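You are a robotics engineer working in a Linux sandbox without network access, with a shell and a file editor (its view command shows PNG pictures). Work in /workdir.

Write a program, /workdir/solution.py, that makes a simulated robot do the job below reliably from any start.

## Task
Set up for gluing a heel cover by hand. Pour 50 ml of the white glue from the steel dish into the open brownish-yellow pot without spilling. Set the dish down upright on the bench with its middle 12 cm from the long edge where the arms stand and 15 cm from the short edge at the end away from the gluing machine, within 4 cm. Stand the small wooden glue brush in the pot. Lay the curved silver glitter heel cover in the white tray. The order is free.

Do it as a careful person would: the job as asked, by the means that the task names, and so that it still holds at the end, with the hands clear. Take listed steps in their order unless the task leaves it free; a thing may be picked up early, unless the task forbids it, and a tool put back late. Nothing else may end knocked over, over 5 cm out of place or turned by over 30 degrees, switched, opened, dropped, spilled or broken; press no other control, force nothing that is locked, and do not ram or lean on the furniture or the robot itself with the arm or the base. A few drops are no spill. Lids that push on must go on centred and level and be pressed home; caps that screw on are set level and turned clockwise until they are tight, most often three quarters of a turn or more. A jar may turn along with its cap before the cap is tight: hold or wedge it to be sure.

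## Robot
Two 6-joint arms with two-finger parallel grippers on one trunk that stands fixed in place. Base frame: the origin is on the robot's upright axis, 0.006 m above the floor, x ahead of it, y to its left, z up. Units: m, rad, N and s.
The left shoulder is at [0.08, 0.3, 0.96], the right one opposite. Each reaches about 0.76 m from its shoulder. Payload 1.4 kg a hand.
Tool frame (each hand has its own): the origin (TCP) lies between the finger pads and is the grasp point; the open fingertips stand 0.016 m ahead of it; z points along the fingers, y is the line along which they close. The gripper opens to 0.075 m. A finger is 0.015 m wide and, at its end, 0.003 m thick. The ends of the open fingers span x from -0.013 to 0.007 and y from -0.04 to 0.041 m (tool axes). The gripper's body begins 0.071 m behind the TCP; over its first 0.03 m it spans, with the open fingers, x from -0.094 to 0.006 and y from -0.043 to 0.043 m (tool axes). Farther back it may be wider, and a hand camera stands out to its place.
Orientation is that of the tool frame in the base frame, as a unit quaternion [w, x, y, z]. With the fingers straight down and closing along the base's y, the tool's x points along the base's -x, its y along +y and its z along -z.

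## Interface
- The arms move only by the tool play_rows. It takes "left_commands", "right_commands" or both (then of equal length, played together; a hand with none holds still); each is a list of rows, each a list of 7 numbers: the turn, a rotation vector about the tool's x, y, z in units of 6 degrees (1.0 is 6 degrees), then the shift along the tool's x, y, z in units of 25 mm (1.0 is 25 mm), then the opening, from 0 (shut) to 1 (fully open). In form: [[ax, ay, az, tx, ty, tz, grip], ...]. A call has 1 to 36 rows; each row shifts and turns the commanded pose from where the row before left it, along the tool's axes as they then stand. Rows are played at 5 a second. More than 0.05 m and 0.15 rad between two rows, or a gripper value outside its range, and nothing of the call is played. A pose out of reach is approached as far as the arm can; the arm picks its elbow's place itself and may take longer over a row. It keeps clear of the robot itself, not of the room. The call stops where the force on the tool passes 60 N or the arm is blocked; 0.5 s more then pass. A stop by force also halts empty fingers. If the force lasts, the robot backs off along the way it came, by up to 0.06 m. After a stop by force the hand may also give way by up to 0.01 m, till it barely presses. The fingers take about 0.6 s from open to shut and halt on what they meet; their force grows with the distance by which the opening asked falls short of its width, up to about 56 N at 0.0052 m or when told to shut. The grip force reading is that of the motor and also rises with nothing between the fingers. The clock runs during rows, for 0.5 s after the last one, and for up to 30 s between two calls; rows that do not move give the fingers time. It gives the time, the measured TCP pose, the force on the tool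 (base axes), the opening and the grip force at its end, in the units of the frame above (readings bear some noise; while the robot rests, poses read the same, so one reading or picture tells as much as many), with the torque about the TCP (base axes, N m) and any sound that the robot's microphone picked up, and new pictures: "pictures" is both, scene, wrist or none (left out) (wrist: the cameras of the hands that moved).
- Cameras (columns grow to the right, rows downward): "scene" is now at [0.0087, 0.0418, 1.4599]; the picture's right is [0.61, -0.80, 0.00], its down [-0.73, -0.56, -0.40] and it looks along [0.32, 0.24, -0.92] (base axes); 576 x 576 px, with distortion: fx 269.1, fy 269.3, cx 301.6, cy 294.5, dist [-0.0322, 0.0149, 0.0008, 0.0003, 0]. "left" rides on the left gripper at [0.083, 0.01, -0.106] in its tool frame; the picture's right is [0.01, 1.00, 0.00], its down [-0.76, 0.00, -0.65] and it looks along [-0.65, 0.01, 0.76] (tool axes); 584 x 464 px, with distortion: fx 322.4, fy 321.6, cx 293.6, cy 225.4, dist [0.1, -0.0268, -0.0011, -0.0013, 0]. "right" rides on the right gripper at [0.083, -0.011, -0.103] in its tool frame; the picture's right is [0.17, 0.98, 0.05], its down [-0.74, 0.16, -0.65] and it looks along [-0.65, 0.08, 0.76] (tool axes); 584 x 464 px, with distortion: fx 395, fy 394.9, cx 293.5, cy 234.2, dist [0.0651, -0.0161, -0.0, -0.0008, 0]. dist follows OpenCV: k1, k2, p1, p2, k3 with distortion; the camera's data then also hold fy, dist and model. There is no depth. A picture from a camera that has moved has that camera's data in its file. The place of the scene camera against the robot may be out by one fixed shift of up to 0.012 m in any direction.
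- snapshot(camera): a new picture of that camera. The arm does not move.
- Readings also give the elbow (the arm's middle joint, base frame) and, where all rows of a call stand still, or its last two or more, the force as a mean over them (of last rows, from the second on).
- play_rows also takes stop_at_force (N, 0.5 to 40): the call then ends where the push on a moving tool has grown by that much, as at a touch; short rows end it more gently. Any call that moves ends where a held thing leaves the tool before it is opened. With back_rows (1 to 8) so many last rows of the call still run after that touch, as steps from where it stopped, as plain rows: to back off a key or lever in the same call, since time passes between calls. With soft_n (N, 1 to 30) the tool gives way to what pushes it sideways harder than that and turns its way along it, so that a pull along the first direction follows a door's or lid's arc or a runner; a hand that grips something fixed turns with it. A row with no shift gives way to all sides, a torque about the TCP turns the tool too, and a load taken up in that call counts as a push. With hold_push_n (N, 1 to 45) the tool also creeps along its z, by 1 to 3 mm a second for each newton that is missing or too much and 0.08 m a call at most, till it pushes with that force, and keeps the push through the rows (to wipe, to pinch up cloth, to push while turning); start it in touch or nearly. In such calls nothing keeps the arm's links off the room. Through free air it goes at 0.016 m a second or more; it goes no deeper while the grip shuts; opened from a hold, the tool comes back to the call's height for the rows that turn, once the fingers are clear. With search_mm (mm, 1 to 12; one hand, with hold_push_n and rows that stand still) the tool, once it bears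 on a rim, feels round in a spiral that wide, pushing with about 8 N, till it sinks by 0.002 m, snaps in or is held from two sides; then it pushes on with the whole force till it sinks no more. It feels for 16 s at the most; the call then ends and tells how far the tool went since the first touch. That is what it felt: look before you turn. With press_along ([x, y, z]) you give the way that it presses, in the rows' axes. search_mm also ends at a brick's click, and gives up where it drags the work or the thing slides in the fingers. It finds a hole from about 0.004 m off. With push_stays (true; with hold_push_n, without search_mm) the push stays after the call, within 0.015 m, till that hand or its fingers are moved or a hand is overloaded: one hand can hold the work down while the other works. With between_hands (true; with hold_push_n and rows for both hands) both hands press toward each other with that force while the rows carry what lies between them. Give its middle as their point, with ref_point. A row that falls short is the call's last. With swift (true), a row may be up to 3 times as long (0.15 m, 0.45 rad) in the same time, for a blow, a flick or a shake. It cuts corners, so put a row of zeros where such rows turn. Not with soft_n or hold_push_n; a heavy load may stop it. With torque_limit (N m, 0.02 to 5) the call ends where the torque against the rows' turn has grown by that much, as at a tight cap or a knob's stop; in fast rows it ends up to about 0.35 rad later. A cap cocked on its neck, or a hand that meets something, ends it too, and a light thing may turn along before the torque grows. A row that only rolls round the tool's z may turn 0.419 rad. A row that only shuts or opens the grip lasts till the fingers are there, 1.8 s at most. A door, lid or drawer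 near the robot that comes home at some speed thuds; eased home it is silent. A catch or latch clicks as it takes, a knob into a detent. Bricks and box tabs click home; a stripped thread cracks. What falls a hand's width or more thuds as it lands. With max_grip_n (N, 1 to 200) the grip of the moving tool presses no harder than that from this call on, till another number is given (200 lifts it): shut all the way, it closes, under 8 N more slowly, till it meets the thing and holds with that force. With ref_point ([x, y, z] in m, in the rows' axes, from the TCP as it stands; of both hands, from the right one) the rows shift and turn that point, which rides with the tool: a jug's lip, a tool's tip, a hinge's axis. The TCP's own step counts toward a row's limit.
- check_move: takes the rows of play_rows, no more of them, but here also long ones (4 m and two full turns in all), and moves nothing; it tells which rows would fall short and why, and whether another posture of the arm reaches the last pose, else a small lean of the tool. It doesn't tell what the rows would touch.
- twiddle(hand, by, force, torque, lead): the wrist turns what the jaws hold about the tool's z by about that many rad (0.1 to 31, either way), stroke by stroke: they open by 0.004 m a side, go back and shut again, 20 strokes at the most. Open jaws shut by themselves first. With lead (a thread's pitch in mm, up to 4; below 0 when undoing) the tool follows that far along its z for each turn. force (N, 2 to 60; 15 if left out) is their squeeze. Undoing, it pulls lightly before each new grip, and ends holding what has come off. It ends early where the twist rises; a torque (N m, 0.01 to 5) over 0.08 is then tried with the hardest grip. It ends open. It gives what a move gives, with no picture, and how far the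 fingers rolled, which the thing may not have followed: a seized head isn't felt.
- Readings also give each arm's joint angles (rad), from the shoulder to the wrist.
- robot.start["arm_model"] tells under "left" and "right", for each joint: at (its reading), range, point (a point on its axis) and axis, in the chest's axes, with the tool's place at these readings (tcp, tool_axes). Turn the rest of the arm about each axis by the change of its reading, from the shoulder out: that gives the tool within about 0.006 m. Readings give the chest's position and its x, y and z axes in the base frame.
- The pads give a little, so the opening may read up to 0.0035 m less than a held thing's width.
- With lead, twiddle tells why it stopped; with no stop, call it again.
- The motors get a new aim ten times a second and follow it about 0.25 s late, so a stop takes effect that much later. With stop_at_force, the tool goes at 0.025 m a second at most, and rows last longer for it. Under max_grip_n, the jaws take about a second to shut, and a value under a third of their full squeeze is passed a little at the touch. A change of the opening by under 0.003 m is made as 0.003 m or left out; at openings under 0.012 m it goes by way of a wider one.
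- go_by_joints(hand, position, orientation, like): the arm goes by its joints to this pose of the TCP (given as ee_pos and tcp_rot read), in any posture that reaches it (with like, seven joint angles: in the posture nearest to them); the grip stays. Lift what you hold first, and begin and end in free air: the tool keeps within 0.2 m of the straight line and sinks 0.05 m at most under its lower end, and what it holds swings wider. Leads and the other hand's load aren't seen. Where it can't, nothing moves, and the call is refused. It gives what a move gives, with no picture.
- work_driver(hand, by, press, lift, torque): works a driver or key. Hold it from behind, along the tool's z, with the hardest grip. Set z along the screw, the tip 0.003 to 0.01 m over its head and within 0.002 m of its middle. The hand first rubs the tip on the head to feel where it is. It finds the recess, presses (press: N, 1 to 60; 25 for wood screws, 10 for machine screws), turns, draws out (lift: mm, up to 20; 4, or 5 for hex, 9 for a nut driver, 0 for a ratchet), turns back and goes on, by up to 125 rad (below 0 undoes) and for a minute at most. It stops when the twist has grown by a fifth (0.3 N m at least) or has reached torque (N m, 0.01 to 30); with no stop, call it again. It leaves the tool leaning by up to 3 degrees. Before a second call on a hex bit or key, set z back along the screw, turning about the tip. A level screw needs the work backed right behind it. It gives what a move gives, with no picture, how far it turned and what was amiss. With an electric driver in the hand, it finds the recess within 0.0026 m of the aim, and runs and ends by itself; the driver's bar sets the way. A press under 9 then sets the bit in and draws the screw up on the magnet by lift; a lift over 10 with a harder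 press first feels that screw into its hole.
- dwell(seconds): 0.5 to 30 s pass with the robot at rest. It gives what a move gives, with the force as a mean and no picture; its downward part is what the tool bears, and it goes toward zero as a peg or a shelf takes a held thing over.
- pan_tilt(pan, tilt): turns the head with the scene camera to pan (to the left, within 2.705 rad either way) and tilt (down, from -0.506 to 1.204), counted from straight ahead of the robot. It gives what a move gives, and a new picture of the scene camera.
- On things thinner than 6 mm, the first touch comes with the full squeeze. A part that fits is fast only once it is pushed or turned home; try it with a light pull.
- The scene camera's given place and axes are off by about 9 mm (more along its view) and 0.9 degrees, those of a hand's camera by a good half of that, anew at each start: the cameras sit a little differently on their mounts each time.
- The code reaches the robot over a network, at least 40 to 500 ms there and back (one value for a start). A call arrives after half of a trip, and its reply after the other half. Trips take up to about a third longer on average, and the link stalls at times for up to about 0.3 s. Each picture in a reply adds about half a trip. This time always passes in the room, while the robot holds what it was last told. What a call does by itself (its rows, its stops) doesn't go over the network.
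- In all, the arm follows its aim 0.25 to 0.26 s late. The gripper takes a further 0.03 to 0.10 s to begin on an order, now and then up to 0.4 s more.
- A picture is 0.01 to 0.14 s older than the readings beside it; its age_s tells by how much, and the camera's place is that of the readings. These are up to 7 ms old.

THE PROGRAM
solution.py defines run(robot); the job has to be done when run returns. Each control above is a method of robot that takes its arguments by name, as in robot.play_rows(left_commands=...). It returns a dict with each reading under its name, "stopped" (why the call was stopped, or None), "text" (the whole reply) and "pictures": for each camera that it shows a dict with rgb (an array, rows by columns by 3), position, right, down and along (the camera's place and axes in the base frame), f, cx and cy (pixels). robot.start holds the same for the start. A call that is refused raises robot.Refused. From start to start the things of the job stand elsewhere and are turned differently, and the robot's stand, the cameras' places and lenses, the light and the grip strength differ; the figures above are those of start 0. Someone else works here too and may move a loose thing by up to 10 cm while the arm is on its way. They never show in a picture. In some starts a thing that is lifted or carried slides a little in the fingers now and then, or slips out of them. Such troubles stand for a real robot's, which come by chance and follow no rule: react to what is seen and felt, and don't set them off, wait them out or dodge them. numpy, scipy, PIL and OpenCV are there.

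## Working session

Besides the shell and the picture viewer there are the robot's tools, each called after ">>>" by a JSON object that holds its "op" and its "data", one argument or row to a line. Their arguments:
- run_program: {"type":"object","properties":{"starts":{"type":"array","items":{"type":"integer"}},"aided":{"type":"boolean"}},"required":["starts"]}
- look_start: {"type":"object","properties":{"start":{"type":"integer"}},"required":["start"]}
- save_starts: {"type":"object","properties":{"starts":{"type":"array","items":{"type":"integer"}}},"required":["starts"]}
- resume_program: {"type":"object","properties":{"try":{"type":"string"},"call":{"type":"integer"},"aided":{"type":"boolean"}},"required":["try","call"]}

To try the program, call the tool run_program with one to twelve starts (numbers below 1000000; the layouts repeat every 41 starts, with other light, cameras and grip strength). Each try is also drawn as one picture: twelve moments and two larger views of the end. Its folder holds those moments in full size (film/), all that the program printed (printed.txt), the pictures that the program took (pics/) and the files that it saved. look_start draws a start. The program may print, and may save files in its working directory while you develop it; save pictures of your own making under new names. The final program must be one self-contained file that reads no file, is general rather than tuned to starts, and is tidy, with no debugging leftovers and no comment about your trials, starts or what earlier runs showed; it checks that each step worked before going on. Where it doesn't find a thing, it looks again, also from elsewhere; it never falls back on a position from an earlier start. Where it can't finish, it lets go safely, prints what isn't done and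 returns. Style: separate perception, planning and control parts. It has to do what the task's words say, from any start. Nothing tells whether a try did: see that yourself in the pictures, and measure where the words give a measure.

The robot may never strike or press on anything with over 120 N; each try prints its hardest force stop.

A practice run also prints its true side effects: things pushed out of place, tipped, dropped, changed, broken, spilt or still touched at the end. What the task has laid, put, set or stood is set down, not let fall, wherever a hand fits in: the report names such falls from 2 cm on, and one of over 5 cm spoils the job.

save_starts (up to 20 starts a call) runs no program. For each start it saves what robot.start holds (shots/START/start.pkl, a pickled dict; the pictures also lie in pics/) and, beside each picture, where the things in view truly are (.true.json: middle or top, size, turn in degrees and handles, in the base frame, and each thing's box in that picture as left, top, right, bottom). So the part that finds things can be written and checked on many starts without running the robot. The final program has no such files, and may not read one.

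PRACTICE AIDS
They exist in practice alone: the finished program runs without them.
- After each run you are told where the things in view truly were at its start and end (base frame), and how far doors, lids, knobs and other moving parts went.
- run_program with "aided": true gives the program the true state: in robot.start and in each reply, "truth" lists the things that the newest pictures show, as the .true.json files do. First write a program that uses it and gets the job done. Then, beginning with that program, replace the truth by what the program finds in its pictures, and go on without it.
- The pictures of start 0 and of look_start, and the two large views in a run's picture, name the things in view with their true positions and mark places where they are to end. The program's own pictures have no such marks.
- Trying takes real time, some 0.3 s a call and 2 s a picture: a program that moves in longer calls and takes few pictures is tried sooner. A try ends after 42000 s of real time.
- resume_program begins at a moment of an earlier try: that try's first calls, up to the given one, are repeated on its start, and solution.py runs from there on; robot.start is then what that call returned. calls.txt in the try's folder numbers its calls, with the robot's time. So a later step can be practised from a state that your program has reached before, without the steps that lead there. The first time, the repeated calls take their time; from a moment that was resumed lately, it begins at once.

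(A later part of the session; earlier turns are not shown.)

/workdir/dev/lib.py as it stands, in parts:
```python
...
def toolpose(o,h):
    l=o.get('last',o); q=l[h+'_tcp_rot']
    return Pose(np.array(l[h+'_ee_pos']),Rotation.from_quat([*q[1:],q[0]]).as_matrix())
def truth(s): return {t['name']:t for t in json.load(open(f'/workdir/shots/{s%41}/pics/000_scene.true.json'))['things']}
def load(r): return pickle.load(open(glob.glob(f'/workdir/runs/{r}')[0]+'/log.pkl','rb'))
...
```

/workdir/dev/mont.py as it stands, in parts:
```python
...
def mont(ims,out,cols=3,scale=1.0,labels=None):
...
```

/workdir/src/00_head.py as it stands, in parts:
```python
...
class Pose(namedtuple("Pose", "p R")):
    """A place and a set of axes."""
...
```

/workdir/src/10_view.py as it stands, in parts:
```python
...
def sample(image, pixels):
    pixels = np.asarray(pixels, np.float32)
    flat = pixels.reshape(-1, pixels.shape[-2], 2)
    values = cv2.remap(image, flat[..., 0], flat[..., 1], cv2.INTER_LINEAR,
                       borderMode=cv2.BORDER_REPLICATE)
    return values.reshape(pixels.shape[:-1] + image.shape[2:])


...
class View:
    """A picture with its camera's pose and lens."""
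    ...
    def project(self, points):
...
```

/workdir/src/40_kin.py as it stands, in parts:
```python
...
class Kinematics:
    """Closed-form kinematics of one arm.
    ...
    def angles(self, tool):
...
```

```bash
cd /workdir && cat dev/lib.py dev/show.py dev/mont.py dev/base.py dev/e3.py; nproc; free -g
```

```text
import glob,pickle,json,sys,time
import numpy as np
np.set_printoptions(precision=4, suppress=True, linewidth=170)
for f in sorted(glob.glob('/workdir/src/[0-9]*.py')): exec(compile(open(f).read(),f,'exec'))
from mont import mont
def toolpose(o,h):
    l=o.get('last',o); q=l[h+'_tcp_rot']
    return Pose(np.array(l[h+'_ee_pos']),Rotation.from_quat([*q[1:],q[0]]).as_matrix())
def truth(s): return {t['name']:t for t in json.load(open(f'/workdir/shots/{s%41}/pics/000_scene.true.json'))['things']}
def load(r): return pickle.load(open(glob.glob(f'/workdir/runs/{r}')[0]+'/log.pkl','rb'))
def draw(view,vs,up=None,k=2,crop=None):
    im=cv2.resize(view.rgb[...,::-1],None,fx=k,fy=k,interpolation=cv2.INTER_CUBIC); P=[]
    for v in vs:
        if v is None: continue
        e=v.edges(view.pose.p); px,n=v.trace(view,e,up); P.append(px)
        for p,kk in zip(px[::2],e[::2,0]): cv2.circle(im,tuple(((p+.5)*k-.5).round().astype(int)),1,[(0,255,0),(255,0,0),(0,0,255)][int(kk)],-1)
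    if crop and P:
        P=np.vstack(P); c=(P.min(0)+P.max(0))/2*k; w=int(np.ptp(P,axis=0).max()*k*1.2); im=cv2.resize(cv2.getRectSubPix(im,(w,w),tuple(map(float,c.round()))),(crop,crop),interpolation=cv2.INTER_AREA)
    elif crop: im=cv2.resize(im,(crop,crop),interpolation=cv2.INTER_AREA)
    return im
import sys,pickle,re
from mont import mont
L=pickle.load(open(sys.argv[1]+'/log.pkl','rb'))
ims=[];lab=[]
for i,(t,o) in enumerate(L):
    for c,p in (o.get('pictures') or {}).items():
        s=f'{i}:{t}:{c}'
        if re.search(sys.argv[2],s): ims.append(p['rgb'][...,::-1]);lab.append(s)
print(lab)
mont(ims,sys.argv[5] if len(sys.argv)>5 else '/workdir/tmp/a.png',int(sys.argv[3]),float(sys.argv[4]),lab)
import sys,cv2,numpy as np,glob
def mont(ims,out,cols=3,scale=1.0,labels=None):
    H=max(i.shape[0] for i in ims);W=max(i.shape[1] for i in ims)
    r=[]
    for k,i in enumerate(ims):
        c=np.zeros((H,W,3),np.uint8);c[:i.shape[0],:i.shape[1]]=i
        c=cv2.resize(c,None,fx=scale,fy=scale,interpolation=cv2.INTER_AREA if scale<1 else cv2.INTER_CUBIC)
        if labels: cv2.putText(c,labels[k],(3,14),0,0.5,(0,255,255),1)
        r.append(c)
    while len(r)%cols: r.append(r[0]*0)
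    cv2.imwrite(out,np.vstack([np.hstack(r[i:i+cols]) for i in range(0,len(r),cols)]))
if __name__=='__main__':
    fs=sys.argv[3:]
    mont([cv2.imread(f) for f in fs],'/workdir/tmp/a.png',int(sys.argv[1]),float(sys.argv[2]),[f.split('/')[-1] for f in fs])
import math, pickle, time
import numpy as np, cv2
from scipy.spatial.transform import Rotation
from scipy.optimize import least_squares
np.set_printoptions(precision=4, suppress=True, linewidth=160)
UP = np.array([0., 0., 1.])
def unit(v):
    v = np.asarray(v, float); return v / np.linalg.norm(v)
def rot(v): return Rotation.from_rotvec(v).as_matrix()
def rotvec(R): return Rotation.from_matrix(R).as_rotvec()
def quat(q): return Rotation.from_quat([q[1], q[2], q[3], q[0]]).as_matrix()
def heading(a): return np.array([math.cos(a), math.sin(a), 0.])
DOWN = np.diag([-1., 1., -1.])
def Rz(a): return rot([0, 0, a])
def Ry(a): return rot([0, a, 0])
def Rx(a): return rot([a, 0, 0])
rad = math.radians

class Kin:
    def __init__(s, model, chest):
        s.m = model; s.chest = np.array(chest)
        s.at = np.array(model['at']); s.rng = np.array(model['range'])
        s.pt = np.array(model['point']) + s.chest; s.ax = np.array(model['axis'])
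        s.tcp = np.array(model['tcp']) + s.chest; s.R0 = np.array(model['tool_axes']).T
        s.J = [0, 1, 3, 4, 5, 6]
        pt, ax = s.pt, s.ax
        s.l0 = np.linalg.norm((pt[1]-pt[0])[:2]); s.l1 = np.linalg.norm(pt[3]-pt[1]); s.l2 = np.linalg.norm(pt[4]-pt[3])
        w = pt[5] + ax[5] * ((pt[6]-pt[5]) @ ax[5])
        s.l3 = np.linalg.norm(w-pt[4]); s.w = s.R0.T @ (w - s.tcp)
        s.sign = np.sign([ax[0][2], ax[1][1], ax[3][1], ax[4][1], ax[5] @ s.R0[:,0], ax[6] @ s.R0[:,2]])
        a0 = s.angles(s.tcp, s.R0)
        fr = Rz(a0[0]) @ Ry(a0[1]+a0[2]+a0[3])
        s.sign = np.sign([ax[0][2], ax[1]@fr[:,1], ax[3]@fr[:,1], ax[4]@fr[:,1], ax[5] @ fr[:,0], ax[6] @ s.R0[:,2]])
        s.off = s.at[s.J] - s.sign * a0
    def fk(s, q):
        R = np.eye(3); t = np.zeros(3)
        for j in s.J:
            Q = rot(s.ax[j] * (q[j]-s.at[j])); t = t + R @ (s.pt[j] - Q @ s.pt[j]); R = R @ Q
        return R @ s.tcp + t, R @ s.R0
    def angles(s, p, R):
        w = p + R @ s.w - s.pt[0] * [1,1,0] - s.pt[1]*[0,0,1]
        az = math.atan2(w[1], w[0]); M = Rz(-az) @ R
        pitch = math.atan2(M[0,2], M[2,2]) % (2*math.pi); yaw = -math.asin(np.clip(M[1,2],-1,1)); roll = math.atan2(M[1,0], M[1,1])
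        r = math.hypot(w[0], w[1]) - s.l0 - s.l3*math.sin(pitch); h = w[2] - s.l3*math.cos(pitch)
        c = (r*r+h*h-s.l1**2-s.l2**2)/(2*s.l1*s.l2)
        if abs(c) > 1: return None
        e = math.acos(c); sh = math.atan2(r, h) - math.atan2(s.l2*math.sin(e), s.l1+s.l2*c)
        return np.array([az, sh, e, pitch-sh-e, yaw, roll])
    def ik(s, p, R):
        a = s.angles(p, R)
        if a is None: return None
        q = np.zeros(7); q[s.J] = s.off + s.sign*a
        return q
    def margin(s, p, R):
        a = s.angles(p, R)
        if a is None: return -1.
        q = s.off + s.sign*a; r = s.rng[s.J]
        return min((q-r[:,0]).min(), (r[:,1]-q).min(), a[2]-0.2)

class Cam:
    def __init__(s, d):
        s.rgb = np.asarray(d['rgb']); s.p = np.array(d['position'], float)
        M = np.array([d['right'], d['down'], d['along']], float).T
        u, _, v = np.linalg.svd(M); s.R = u @ v
        s.K = np.array([[d['f'],0,d['cx']],[0,d.get('fy',d['f']),d['cy']],[0,0,1.]]); s.dist = np.array(d.get('dist',[0]*5), float)
    def proj(s, P):
        c = (np.asarray(P, float) - s.p) @ s.R
        x = c[...,0]/c[...,2]; y = c[...,1]/c[...,2]; k1,k2,p1,p2,k3 = s.dist
        r2 = np.minimum(x*x+y*y, 3.5); g = 1+r2*(k1+r2*(k2+r2*k3))
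        return np.stack([s.K[0,0]*(x*g+2*p1*x*y+p2*(r2+2*x*x))+s.K[0,2], s.K[1,1]*(y*g+p1*(r2+2*y*y)+2*p2*x*y)+s.K[1,2]], -1)
    def rays(s, px):
        n = cv2.undistortPoints(np.asarray(px, float).reshape(-1,1,2), s.K, s.dist).reshape(-1,2)
        return np.c_[n, np.ones(len(n))] @ s.R.T
    def onz(s, px, z):
        d = s.rays(px); return s.p + d * ((z - s.p[2]) / d[:,2:3])

class Bot:
    def __init__(s, robot):
        s.r = robot; s.last = robot.start; s.log = [('start', robot.start)]
        st = robot.start
        if 'arm_model' in st: s.kin = {h: Kin(st['arm_model'][h], st['chest position']) for h in ('left','right')}
        s.cmd = {h: s.pose(h) for h in ('left','right')}
        s.grip = {h: 1.0 if st[h+'_grip_width'] > 0.02 else 0. for h in ('left','right')}
        s.T = {}; s.note(st)
    def note(s, o):
        t = o.get('truth')
        if t:
            for x in (t['things'] if isinstance(t, dict) else t): s.T[x['name']] = x
    def pose(s, h): return np.array(s.last[h+'_ee_pos']), quat(s.last[h+'_tcp_rot'])
    def call(s, name, tag='', **k):
        o = getattr(s.r, name)(**k)
        if 'left_ee_pos' in o: s.last = o
        o = dict(o); o['cmd'] = dict(s.cmd); o['last'] = {k: v for k, v in s.last.items() if k not in ('pictures','truth','text')}
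        s.log.append((tag or name, o)); s.note(o); return o
    def path(s, h, poses, grip=None, tag='', v=0.03, w=0.12, hold=0, **k):
        if grip is not None: s.grip[h] = grip
        p, R = s.cmd[h]; rows = []
        for P, Q in poses:
            P = np.asarray(P, float); rv = rotvec(R.T @ Q); n = max(1, math.ceil(max(np.linalg.norm(P-p)/v, np.linalg.norm(rv)/w)-1e-6)); d = (P-p)/n
            for i in range(n):
                rows.append([*(rv/n/rad(6)), *(R.T @ d/0.025), s.grip[h]]); R = R @ rot(rv/n)
            p = P
        rows += [[0]*6+[s.grip[h]]]*hold
        s.cmd[h] = (p, R); pics = k.pop('pictures', None)
        while rows:
            part, rows = rows[:36], rows[36:]
            kk = dict(k)
            if pics and not rows: kk['pictures'] = pics
            o = s.call('play_rows', tag, **{h+'_commands': [[float(x) for x in r] for r in part]}, **kk)
            if o['stopped']: break
        a, B = s.pose(h)
        print(f"{tag:10s} t={o['clock']:.1f} pos", a, 'err mm', ((a-p)*1000).round(1), 'deg', np.degrees(rotvec(B @ R.T)).round(1), 'F', o[h+'_ft_force'], 'g', o[h+'_grip_width'], o[h+'_finger_force'], o['stopped'] or '')
        return o
    def move(s, h, p, R=None, **k): return s.path(h, [(p, s.cmd[h][1] if R is None else R)], **k)
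    def save(s): pickle.dump(s.log, open('log.pkl', 'wb'))
def run(robot):
    b = Bot(robot); t0 = time.time()
    try: go(b)
    finally: b.save(); print('wall', time.time()-t0)
def mount(b, h):
    c = Cam(b.r.start['pictures'][h]); p0 = np.array(b.r.start[h+'_ee_pos']); R0 = quat(b.r.start[h+'_tcp_rot'])
    return R0.T @ (c.p - p0), R0.T @ c.R
def look_pose(b, h, target, height, rolls=(0,), pitch=0):
    base = b.kin[h].pt[0]; az = math.atan2(target[1]-base[1], target[0]-base[0]); tc, Rc = mount(b, h)
    for g in np.arange(pitch, 1.0, .05):
        for ro in rolls:
            R = Rz(az) @ Ry(-g) @ DOWN @ Rz(ro); d = R @ unit([-.38, 0, .92])
            cam = target - d*(height - 0 + (R @ tc)[2])/-d[2]; p = cam - R @ tc
            if b.kin[h].margin(p, R) > .12: return p, R
def go(b):
    h = 'right'; T = b.T
    for hh in ('left', 'right'): b.move(hh, b.cmd[hh][0]*[1,1,0]+[0,0,1.0], DOWN)
    b.move('left', [0.36, 0.33, 1.02], Ry(-.2) @ DOWN)
    b.move(h, [0.25, -0.58, 1.02], Rz(-1.0) @ Ry(-.2) @ DOWN, hold=1)
    pot = np.array(T['yellow glue pot']['centre']); dish = np.array(T['steel glue dish']['centre']); zb = T['steel glue dish']['foot_top_z'][0]
    b.call('pan_tilt', 'scene', pan=-0.2, tilt=1.0)
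    for tg, tag, hs in [(dish, 'dish', [(.2,0),(.13,0),(.13,1.),(.13,-1.2),(.09,0)]), (pot, 'pot', [(.17,0),(.1,0),(.1,1.2)]), (np.array(T['glue brush']['centre']), 'brush', [(.14,0)]), (np.array(T['white work tray']['centre']), 'tray', [(.14,0)])]:
        for hgt, ro in hs:
            x = look_pose(b, h, tg, hgt, (ro,))
            if x: b.move(h, *x, hold=1, pictures='wrist', tag=tag, v=.04, w=.14)
    tc, Rc = mount(b, h)
    for wid, depth in [(.05, .018), (.032, .018), (.05, .008)]:
        cv = T['long glitter heel cover']
        oc = np.array(cv['own_corners']); c = np.array(cv['centre']); L = unit(oc[1]-oc[2]); c[2] = zb
        a = math.atan2(L[1], L[0]) - math.pi/2
        a = (a - 0.6 + math.pi/2) % math.pi - math.pi/2 + 0.6
        R = Rz(a) @ DOWN; g = c
        b.move(h, g + [0,0,.14], R, grip=wid/.075)
        for k in range(2):
            o = b.move(h, g + [0,0,.03], R, hold=2, pictures='wrist', tag='cover')
            cam = Cam(o['pictures'][h]); im = cam.rgb.astype(int)
            m = cv2.morphologyEx(((im[...,2] > np.median(im[:200,:,2])*1.5)).astype(np.uint8), cv2.MORPH_CLOSE, np.ones((7,7)))
            p, Q = b.pose(h); xs = np.arange(-.04, .04, .0005)
            px = cam.proj(np.r_[p[:2], zb] + xs[:,None]*R[:,0]).round().astype(int)
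            on = xs[m[px[:,1], px[:,0]] > 0]; print('cover span', on.min(), on.max())
            g = g + R[:,0]*((on.min()+on.max())/2 - .007)
        o = b.move(h, g + [0,0,.018-depth], R, v=0.005, hold=2, pictures='wrist', tag='press')
        b.path(h, [], hold=2, grip=0, tag='pinch', pictures='wrist')
        b.move(h, g+[0,0,.13], v=0.015, pictures='both', tag='lift')
        print(T['long glitter heel cover'])
        b.move(h, g+[0,0,.02], v=0.01, pictures='wrist', tag='lower')
        b.path(h, [], hold=2, grip=0.6)
        b.move(h, g+[0,0,.14], pictures='wrist', tag='left')
        print(T['long glitter heel cover'])
2
               total        used        free      shared  buff/cache   available
Mem:               3           0           3           0           0           3
Swap:              0           0           0
```

View /workdir/start0/pics/000_scene.png

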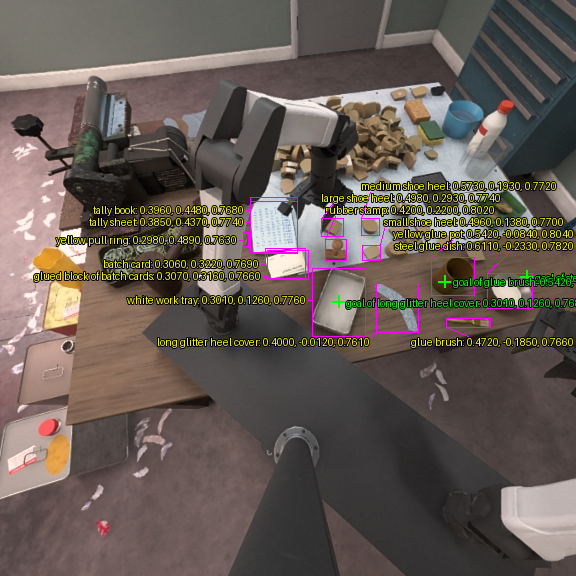

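```bash
cd /workdir/dev && python show.py ../runs/005_start9 '.' 4 0.55 && cat ../shots/0/pics/000_scene.true.json | head -c 5000; ls ../shots/0 ../shots/0/pics
```

```text
['0:start:scene', '0:start:right', '0:start:left', '5:scene:scene', '6:dish:right', '7:dish:right', '8:dish:right', '9:dish:right', '10:dish:right', '11:pot:right', '12:pot:right', '13:pot:right', '14:brush:right', '15:tray:right', '17:cover:right']
{"time_s": 0.0, "things": [{"name": "steel glue dish", "centre": [0.611, -0.233, 0.782], "size": [0.106, 0.104, 0.042], "yaw": -121.0, "tilt": 0, "foot_top_z": [0.761, 0.803], "box": [487, 273, 532, 308]}, {"name": "yellow glue pot", "centre": [0.542, -0.084, 0.804], "size": [0.076, 0.074, 0.087], "yaw": -79.0, "tilt": 0, "foot_top_z": [0.761, 0.848], "box": [431, 257, 474, 295]}, {"name": "bench back strip", "top": [0.28, 0.101, 0.761], "size": [1.35, 0.235], "yaw": 140.0}, {"name": "glue brush", "centre": [0.472, -0.185, 0.766], "size": [0.118, 0.019, 0.01], "yaw": -56.0, "tilt": 1, "foot_top_z": [0.759, 0.772], "box": [446, 318, 490, 327]}, {"name": "long glitter heel cover", "centre": [0.4, -0.012, 0.761], "corners": [[0.358, -0.083, 0.762], [0.368, -0.09, 0.762], [0.423, 0.069, 0.761], [0.411, 0.07, 0.761]], "top_z": 0.762, "own_corners": [[0.431, 0.014, 0.761], [0.4, 0.064, 0.761], [0.353, -0.071, 0.761], [0.408, -0.052, 0.761]], "lies_open": 1.0, "box": [376, 283, 418, 332]}, {"name": "white work tray", "centre": [0.301, 0.126, 0.776], "size": [0.174, 0.102, 0.031], "yaw": -163.0, "tilt": 0, "foot_top_z": [0.761, 0.791], "box": [312, 268, 365, 336]}, {"name": "rubber stamp", "centre": [0.42, 0.22, 0.802], "size": [0.063, 0.032, 0.08], "yaw": 125.0, "tilt": 0, "foot_top_z": [0.762, 0.842], "handles": [[0.42, 0.22, 0.824]], "box": [325, 239, 346, 260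]}, {"name": "batch card", "centre": [0.306, 0.322, 0.769], "size": [0.102, 0.072, 0.001], "yaw": 149.0, "tilt": 0, "foot_top_z": [0.769, 0.77], "box": [265, 248, 305, 278]}, {"name": "glued block of batch cards", "centre": [0.307, 0.316, 0.766], "size": [0.108, 0.073, 0.007], "yaw": 142.0, "tilt": 0, "foot_top_z": [0.762, 0.769], "box": [267, 250, 308, 279]}, {"name": "large shoe heel", "centre": [0.498, 0.293, 0.774], "size": [0.061, 0.052, 0.022], "yaw": 98.0, "tilt": 0, "foot_top_z": [0.762, 0.785], "box": [321, 218, 343, 236]}, {"name": "tally sheet", "centre": [0.385, 0.437, 0.774], "corners": [[0.368, 0.325, 0.773], [0.496, 0.457, 0.774], [0.402, 0.548, 0.774], [0.274, 0.416, 0.774]], "top_z": 0.774, "own_corners": [[0.496, 0.457, 0.774], [0.402, 0.548, 0.774], [0.274, 0.416, 0.774], [0.368, 0.325, 0.773]], "lies_open": 1.0, "box": [250, 201, 297, 252]}, {"name": "tally book", "centre": [0.396, 0.448, 0.768], "size": [0.136, 0.204, 0.011], "yaw": 136.0, "tilt": 0, "foot_top_z": [0.762, 0.773], "box": [250, 197, 297, 253]}, {"name": "small shoe heel", "centre": [0.496, 0.138, 0.77], "size": [0.047, 0.04, 0.016], "yaw": -24.0, "tilt": 0, "foot_top_z": [0.762, 0.779], "box": [362, 245, 380, 260]}, {"name": "medium shoe heel", "centre": [0.573, 0.193, 0.772], "size": [0.054, 0.046, 0.019], "yaw": -131.0, "tilt": 0, "foot_top_z": [0.762, 0.782], "box": [361, 218, 379, 235]}, {"name": "yellow pull ring", "centre": [0.298, 0.489, 0.763], "size": [0.031, 0.068, 0.007], "yaw": 148.0, "tilt": 0, "foot_top_z": [0.76, 0.767], "box": [243, 232, 248, 246]}, {"name": "medium shoe heel", "centre": [0.617, 0.338, 0.772], "size": [0.054, 0.046, 0.019], "yaw": -98.0, "tilt": 0, "foot_top_z": [0.762, 0.782]}]}../shots/0:
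pics
start.pkl

../shots/0/pics:
000_left.json
000_left.png
000_left.true.json
000_right.json
000_right.png
000_right.true.json
000_scene.json
000_scene.png
000_scene.true.json
```

View /workdir/tmp/a.png

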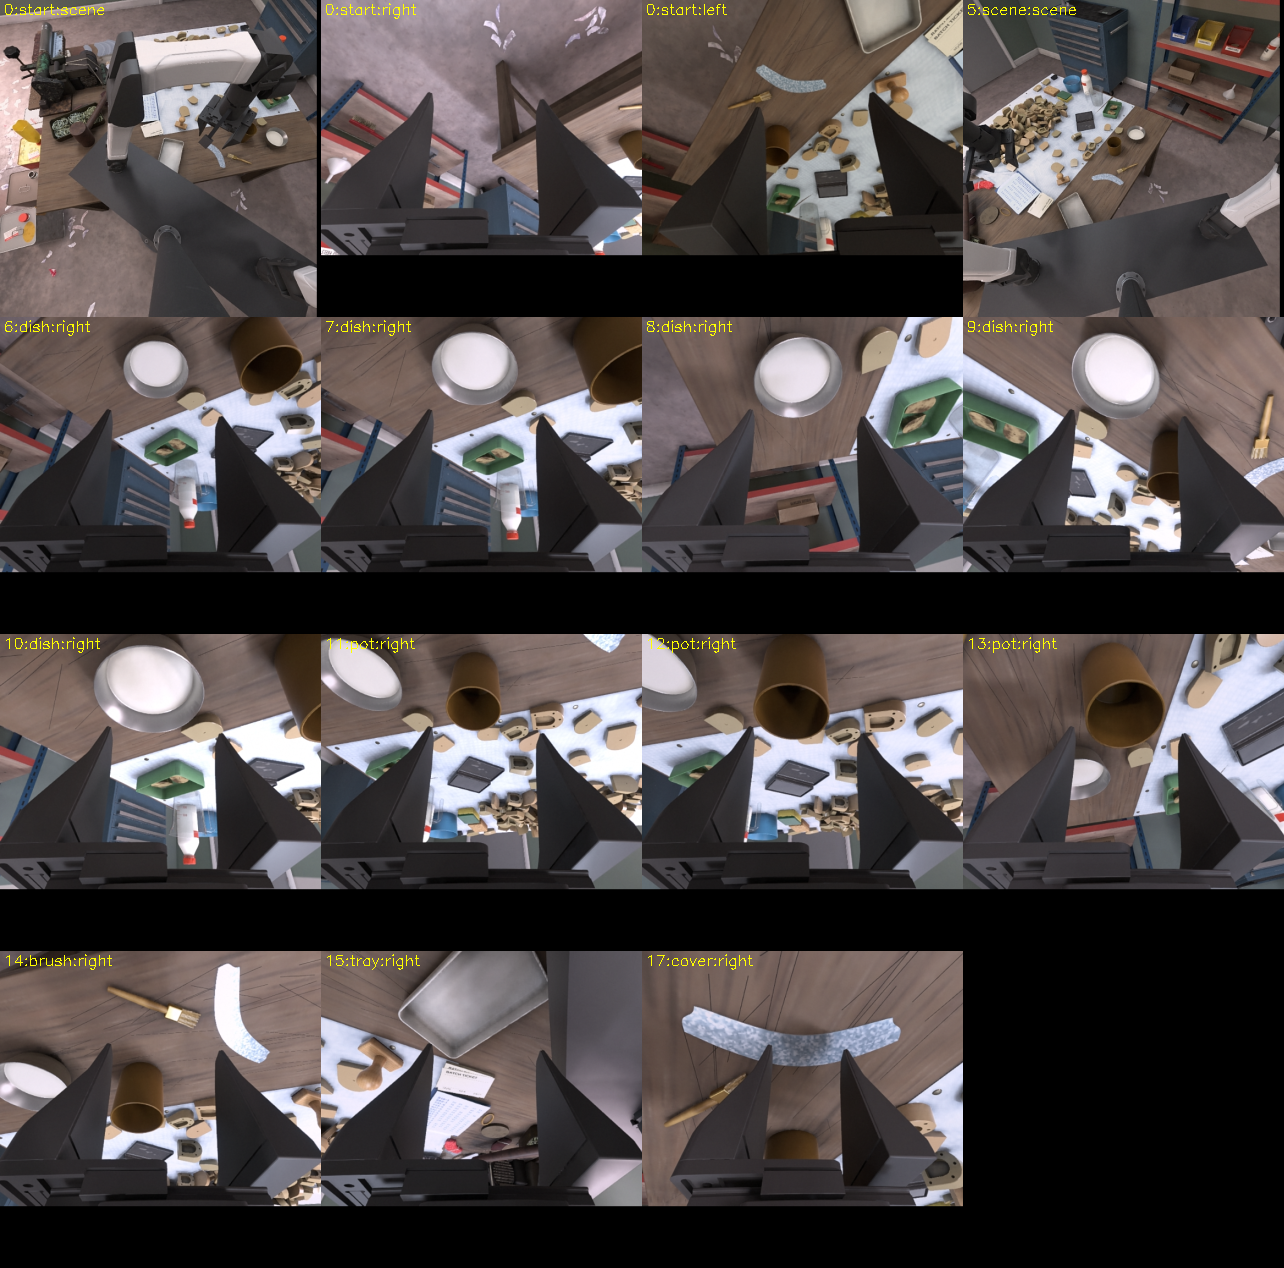

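```bash
cd /workdir/dev && cat > t_fric.py <<'E'
from lib import *
for r in ['003*','004*','005*t9']:
    L=load(r); st=L[0][1]; k=Kinematics(st['arm_model']['right'],np.array(st['chest position']))
    prev=k.angles(toolpose(st,'right')); print(r)
    for i,(t,o) in enumerate(L[1:],1):
        if 'right_ee_pos' not in o: continue
        c=k.angles(Pose(*o['cmd']['right'])); m=k.angles(toolpose(o,'right'))
        if c is None or m is None: continue
        if abs(c-prev).max()>1e-4: print(f'{i:3d} {t:9s}','move',np.degrees(c-prev).round(1),'err',np.degrees(m-c).round(2))
        prev=c
print(L[6][1]['text'])
E
python t_fric.py | sed 's/  */ /g' | head -120
```

```text
003*
 5 play_rows move [ 0.3 1.2 -5.3 4.7 0.5 0.2] err [-0.22 -0.87 1. -1.13 -0.4 -0.1 ]
 6 play_rows move [-71.3 9.8 -11.8 2. -0. -14. ] err [ 2.79 -4.35 5.71 -3.13 0.25 -1.02]
 8 dish move [ 63.2 1.9 26.3 -28.1 0. 5.9] err [ 4.22 -2.22 3.3 -1.32 -0.09 1.36]
 9 dish move [ -0.6 52.4 -53.8 24.3 -0.6 -0.7] err [ 4.05 -3.83 6.98 -4.37 0.13 0.93]
 10 dish move [ 0.3 -32.3 49.5 -40.1 0.6 0.4] err [ 4.33 -0.41 2.53 -1.54 -0.04 0.89]
 11 dish move [-4.5 -1.4 2.4 -1. 0. 41.4] err [ 4.69 -0.87 3.02 -1.91 0.27 0.94]
 12 dish move [ 5.3 -26.7 42.9 -44.8 1.2 -40.8] err [ 4.87 -0.1 1.46 -0.73 1.58 2.01]
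 13 dish move [ 2.4 22. -39.8 46.4 -1.2 -43.1] err [ 4.13 -2.05 2.97 -1.58 -0.18 1.56]
 14 play_rows move [ 0. -6.7 -9.4 16.1 0. 0. ] err [ 4.5 -1.29 3.76 -1.78 0.07 1.67]
 15 pot move [22.8 -2.8 9.4 -6.6 -0. -0.1] err [ 4.32 -0.64 0.82 0.06 -0.1 1.62]
 16 play_rows move [ 23.8 14.7 -24. 9.3 0. -25.2] err [ 4.54 -0.13 0.3 -0.76 0.3 1.99]
 17 cover move [ 0. 4.2 7.2 -11.4 0. -0. ] err [ 4.56 -0.1 0.06 -0.66 0.18 1.59]
 18 cover move [ 0. 6.4 3.7 -10.1 0. 0. ] err [ 4.55 -0.03 -0.13 -0.31 0.19 1.58]
 19 down move [ 0. 0.5 0.1 -0.6 0. 0. ] err [ 4.68 -0.04 -0.12 -0.21 0.32 1.61]
 20 down move [ 0. 0.5 0.1 -0.6 0. 0. ] err [ 4.76 -0.09 -0.26 -0.01 0.2 1.53]
 21 down move [ 0. 0.5 0.1 -0.6 0. 0. ] err [ 4.77 0.12 -0.38 0.02 0.21 1.55]
 22 down move [ 0. 0.5 0.1 -0.6 0. 0. ] err [ 4.72 0.09 -0.43 -0.03 0.32 1.66]
 23 down move [ 0. 0.5 0.1 -0.6 0. 0. ] err [ 4.78 -0.1 -0.44 -0.06 0.3 1.56]
 24 down move [ 0. 0.5 0.1 -0.6 0. 0. ] err [ 4.74 -0.2 -0.5 0.1 0.3 1.61]
 25 down move [ 0. 0.5 0. -0.6 0. 0. ] err [ 4.72 -0.68 -0.58 0.66 0.3 1.59]
 26 down move [ 0. 0.5 0. -0.6 0. 0. ] err [ 4.68 -1.02 -0.75 1.29 0.31 1.56]
 27 down move [ 0. 0.6 0. -0.6 0. 0. ] err [ 4.71 -1.48 -0.87 1.61 0.64 1.64]
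 28 down move [ 0. 0.6 0. -0.6 0. 0. ] err [ 4.66 -2. -0.84 2.1 0.64 1.59]
 29 down move [ 0. 0.6 -0. -0.6 0. 0. ] err [ 4.77 -2.39 -1.05 2.8 0.99 1.7 ]
 30 down move [ 0. 0.6 -0. -0.6 0. 0. ] err [ 4.76 -2.78 -1.22 3.22 1.21 1.68]
 31 play_rows move [ 0. -6.4 -0.7 7.1 0. 0. ] err [ 4.86 1.87 -0.37 -0.66 1.09 1.65]
 32 touch move [ 0. 6.7 0.6 -7.4 0. 0. ] err [ 4.77 -4.29 -0.66 4.76 1.02 1.55]
 36 play_rows move [ 4.8 -7.1 -1.7 8.4 0.5 1.7] err [-0.03 2.73 0.62 -1.39 -0.09 -0.18]
 37 play_rows move [ 0. -9. -8.8 17.8 0. 0. ] err [-0.35 1.71 2.1 -2.44 -0.01 -0.35]
 38 play_rows move [ 0. 26.7 -43.3 -0.2 -1.7 152.9] err [-0.28 -0.28 2.87 -2.28 -0.6 -0.52]
 39 play_rows move [ 0. 5. 13. -18. 0. 0.] err [-0.01 0.61 0.04 -1.03 -0.71 -0.05]
 41 play_rows move [ 0. -5. -13. 18. 0. 0.] err [-0.32 1.14 2.96 -3.11 -0.87 -0.53]
004*
 1 play_rows move [ 43.6 29.2 -18.3 -12.1 5. -74.3] err [-0.33 -0.38 0.02 0.32 -0.53 0.11]
 2 cover move [ 0. 12.2 17.9 -30.1 -0. -0. ] err [-0.03 -0.58 -0.87 0.61 -0.48 0.13]
 3 cover move [ 0. 4.5 0.7 -5.2 0. 0. ] err [ 0.08 -1.34 0.06 0.44 -0.37 0.18]
 7 play_rows move [ 0. -5.7 -1.1 6.8 0. 0. ] err [ 0.02 1. 0.31 -0.26 0.27 0.08]
 8 play_rows move [ 0. -7. -5.3 12.3 0. 0. ] err [ 0.07 1.13 0.4 -0.38 0.4 0.04]
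 9 play_rows move [ 0. 10.1 6.2 -16.3 0. 0. ] err [ 0.02 -0.38 -0.92 0.84 0.36 0.17]
 11 play_rows move [ 0. -14.1 -18.3 32.4 0. 0. ] err [-0.1 0.62 0.15 0.26 0.27 -0.04]
 12 play_rows move [-65.2 -8.2 11.6 -7.7 -23.9 38.2] err [-0.16 -0.12 -0.42 0.37 0.37 -0.76]
 13 pre move [ -2. 9.2 15.3 -23.8 -0.2 -2.1] err [ 0.04 -0.88 -0.06 0.32 0.44 0.11]
 14 at move [ 2. 4.7 2.2 -7.5 0.2 2.1] err [-0.65 -0.69 -0.64 0.81 0.18 -0.83]
 16 lift move [ 0. -12. -10.8 22.9 0. 0. ] err [-0.09 1.03 0.55 -0.34 0.33 -0.2 ]
 18 over move [ 12.9 -6.7 14.1 -11.7 1.8 13.4] err [-0.2 1.09 -0.01 0.12 0.34 -0.53]
 19 pour15 move [ 7.6 -3.3 3.4 -3.9 16.2 5.4] err [-0.13 -0.03 -0.37 0.94 -1.5 -0.23]
 25 pour20 move [ 2.9 -1.1 -0.3 0.9 5.6 1.9] err [-0.06 0.31 -0.14 0.53 -1.75 0.03]
 31 pour23 move [ 1.8 -0.4 -0.3 0.7 3.4 1.2] err [-0.1 -0.12 0.26 -0.06 -0.79 -0.02]
 37 pour26 move [ 1.8 -0.3 -0.4 0.8 3.4 1.2] err [-0.2 0.11 0.18 -0.15 -0.14 -0.32]
 43 pour29 move [ 1.8 -0.1 -0.5 0.9 3.4 1.3] err [-0.22 0.23 0.55 -0.17 -0.42 -0.24]
 49 pour32 move [ 1.9 0.1 -0.6 1. 3.4 1.3] err [-0.32 0.21 1.06 -0.58 -0.44 -0.34]
 55 pour35 move [ 1.9 0.3 -0.7 1.1 3.4 1.4] err [-0.2 -0.08 0.64 -0.2 -0.65 -0.03]
 61 pour38 move [ 1.9 0.4 -0.8 1.2 3.4 1.5] err [-0.26 -0.26 0.78 -0.16 -0.88 -0.22]
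 67 back move [-21.5 4.4 0.3 -2.7 -42.2 -15.2] err [ 0.24 -0.69 0.89 -0.63 0.85 0.22]
 68 play_rows move [-12.9 7.3 -12.7 9.6 -1.8 -13.4] err [ 0.18 -0.15 0.48 -0.73 0.9 0.07]
 69 down move [ 0. 11.9 9.6 -21.5 0. 0. ] err [-0.02 -1.26 -0.51 1.26 0.7 -0.22]
 71 after move [-2.4 -6.3 -3.1 10.2 -0.2 -2.6] err [ 0.26 1. 0.39 -0.37 0.52 0.41]
005*t9
 2 play_rows move [-0.3 -0.1 4. -3.6 -0.5 -0.4] err [ 0.07 0.12 -0.56 0.37 0.09 0.18]
 4 play_rows move [-15.8 10.2 -17.4 -4.2 0.3 41.5] err [ 0.19 -0.72 0.81 0.06 -0.17 -0.3 ]
 6 dish move [ 68.2 34.5 -36.2 1.7 -0.1 -0.4] err [ 0.08 -0.87 0.77 -0.4 0.3 0.19]
 7 dish move [ -0.1 7.4 2.5 -12.8 0. -0.1] err [-0. -1.01 0.2 0.47 0.1 0.21]
 8 dish move [-3.2 -1.5 3.9 -2.4 -0.8 54.2] err [ 0.12 0.99 -0.47 0.23 0.09 -0.36]
 9 dish move [ 5.7 -0.1 0.2 2.8 1.2 -120.5] err [-0.1 1.13 -0.71 0.31 -0.02 0.27]
 10 dish move [-2.5 6.7 -4.5 -8. -0.4 66.3] err [ 0.17 -0.41 0.73 -0.5 -0.3 -0.53]
 11 pot move [ 16. -14.1 2.5 17.3 -0.1 0.1] err [ 0.03 1.03 0.1 -0.14 0.13 -0.36]
 12 pot move [ -0.1 8.9 -0.2 -11.6 0. -0.1] err [ 0.1 -0.57 0.49 0.47 0.07 -0.04]
 13 pot move [-5.1 0.3 0.5 2. -1.1 63.8] err [ 0.27 0.82 -0.15 0.22 0.45 -0.36]
 14 brush move [ 7.2 -16.3 28.1 -0.3 0.8 -63.6] err [-0.18 0.99 -0.5 0.19 -0.07 0.09]
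 15 tray move [ 39.6 18.3 -35.8 11.8 0.1 -0.1] err [ 0.01 -0.97 0.88 -0.42 -0.15 0.15]
 16 play_rows move [-31. -10.3 22.8 -6.8 -0.1 60.9] err [ 0.03 0.38 0.35 -0.32 0.04 -0.35]
 17 cover move [ 0. 8.2 10.7 -19. -0. 0. ] err [ 0.15 -0.98 0.5 -0.49 0.09 -0.23]
clock: 13.1
left_ee_pos: [0.3579, 0.3293, 1.02]
left_tcp_rot: [0.097, -0.002, 0.995, 0.005]
left_ft_force: [-3.5, -0.6, -1.8]
left_moment: [0.02, 0.02, 0.06]
left_grip_width: 0.0751
left_finger_force: 0.2
left_joint angles: [-0.087, 0.101, 0.0, 1.545, 1.3, 1.566, -0.084]
left_elbow: [0.1069, 0.3039, 1.223]
right_ee_pos: [0.5184, -0.1998, 0.9485]
right_tcp_rot: [0.104, -0.097, 0.99, 0.008]
right_ft_force: [-8.8, -1.6, -2.3]
right_moment: [-0.03, -0.02, -0.03]
right_grip_width: 0.0751
right_finger_force: 0.0
right_joint angles: [0.216, 0.84, 0.0, 0.747, 1.347, 1.578, 0.021]
right_elbow: [0.271, -0.2539, 1.136]
right joints allow a turn about the tool's z of: [2.094, -2.094]
chest position: [-0.0001, 0.0001, 0.9601]
chest axes: [[1.0, 0.0001, 0.0], [-0.0001, 1.0, 0.0], [0.0, 0.0, 1.0]]
head pan, tilt: [-0.199, 1.0]
```

```bash
cd /workdir/dev && cat > t_rect.py <<'E'
from lib import *
ims=[]
for r,s,items in [('005*t9',9,[(17,'long glitter heel cover',0),(14,'glue brush',.005),(15,'white work tray',.03)]),('003*',28,[(17,'long glitter heel cover',0)]),('004*',28,[(1,'long glitter heel cover',0),(2,'long glitter heel cover',0)])]:
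    L=load(r); T=truth(s); zb=T['steel glue dish']['foot_top_z'][0]; print(T['steel glue dish']['size'],T['long glitter heel cover'])
    for i,n,h in items:
        v=View(L[i][1]['pictures']['right']); c=np.array(T[n]['centre']); c[2]=zb+h
        g=(np.arange(480)-240)*.0005; X,Y=np.meshgrid(g,-g)
        im=sample(v.rgb,v.project(c+np.stack([X,Y,0*X],-1)))[...,::-1].copy()
        for k in range(0,480,40): im[k,::4]=0; im[::4,k]=0
        ims.append(im)
mont(ims,'/workdir/tmp/a.png',3,1.0)
m=L[0][1]['arm_model']['right']; k=Kinematics(m,np.array(L[0][1]['chest position'])); print(k.base,k.lengths,k.wrist,np.degrees(k.low),np.degrees(k.high))
E
python t_rect.py
```

```text
[0.101, 0.099, 0.04] {'name': 'long glitter heel cover', 'centre': [0.384, 0.011, 0.726], 'corners': [[0.34, -0.054, 0.727], [0.349, -0.062, 0.727], [0.411, 0.086, 0.726], [0.4, 0.087, 0.726]], 'top_z': 0.727, 'own_corners': [[0.415, 0.033, 0.726], [0.389, 0.082, 0.726], [0.336, -0.043, 0.726], [0.389, -0.028, 0.726]], 'lies_open': 1.0, 'box': [377, 261, 410, 306]}
[0.101, 0.098, 0.04] {'name': 'long glitter heel cover', 'centre': [0.343, 0.001, 0.719], 'corners': [[0.268, -0.022, 0.719], [0.271, -0.033, 0.719], [0.412, 0.041, 0.719], [0.404, 0.049, 0.719]], 'top_z': 0.719, 'own_corners': [[0.382, -0.002, 0.719], [0.392, 0.052, 0.719], [0.272, -0.011, 0.719], [0.323, -0.033, 0.719]], 'lies_open': 1.0, 'box': [243, 255, 280, 302]}
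[0.101, 0.098, 0.04] {'name': 'long glitter heel cover', 'centre': [0.343, 0.001, 0.719], 'corners': [[0.268, -0.022, 0.719], [0.271, -0.033, 0.719], [0.412, 0.041, 0.719], [0.404, 0.049, 0.719]], 'top_z': 0.719, 'own_corners': [[0.382, -0.002, 0.719], [0.392, 0.052, 0.719], [0.272, -0.011, 0.719], [0.323, -0.033, 0.719]], 'lies_open': 1.0, 'box': [243, 255, 280, 302]}Traceback (most recent call last):
  File "/workdir/dev/t_rect.py", line 6, in <module>
    v=View(L[i][1]['pictures']['right']); c=np.array(T[n]['centre']); c[2]=zb+h
           ~~~~~~~~~~~~~~~~~~~^^^^^^^^^
KeyError: 'right'
```

View /workdir/tmp/a.png

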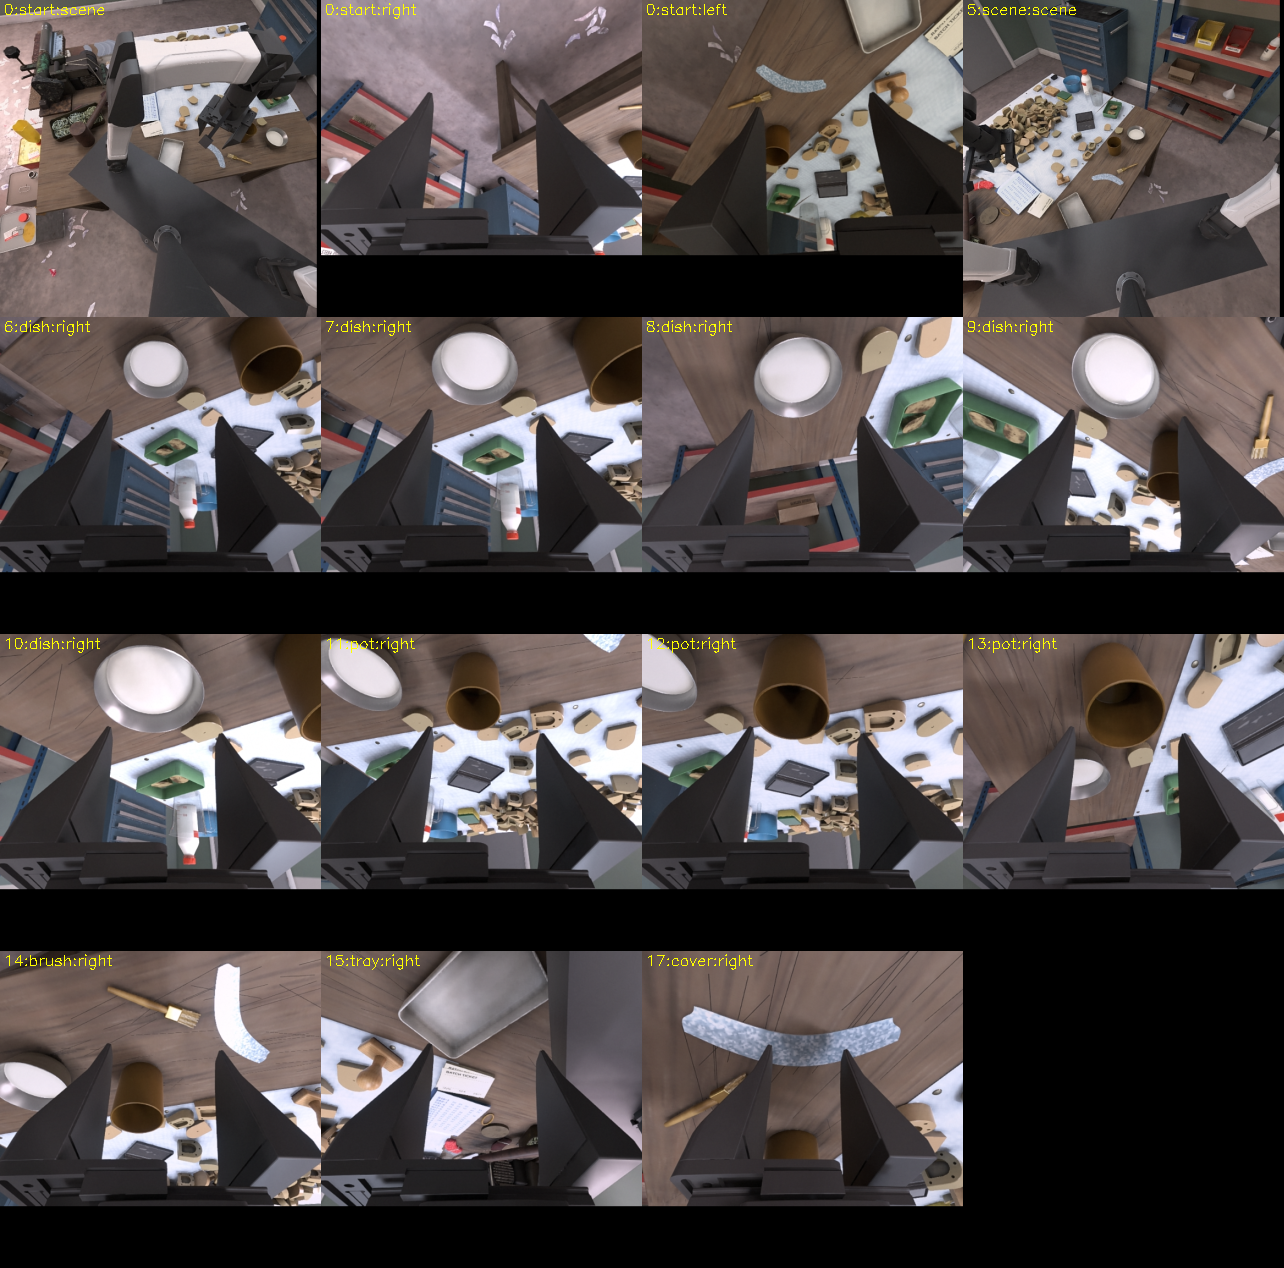

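```bash
cd /workdir/dev && sed -i "s/(1,'long glitter heel cover',0),//" t_rect.py && sed -i "s/; print(T\['steel glue dish'\]\['size'\],T\['long glitter heel cover'\])//" t_rect.py && python t_rect.py
```

```text
[ 0.06   -0.2999  0.9599] [0.020008498194517246, np.float64(0.2639623268574513), np.float64(0.2522184767220674), np.float64(0.07401630448701313)] [-0.044  -0.0001 -0.1663] [-148.0089  -88.0064   11.4592  -74.2259  -88.0012 -118.0113] [172.9913 117.9937 161.2274 101.7741  87.9988 117.9889]
```

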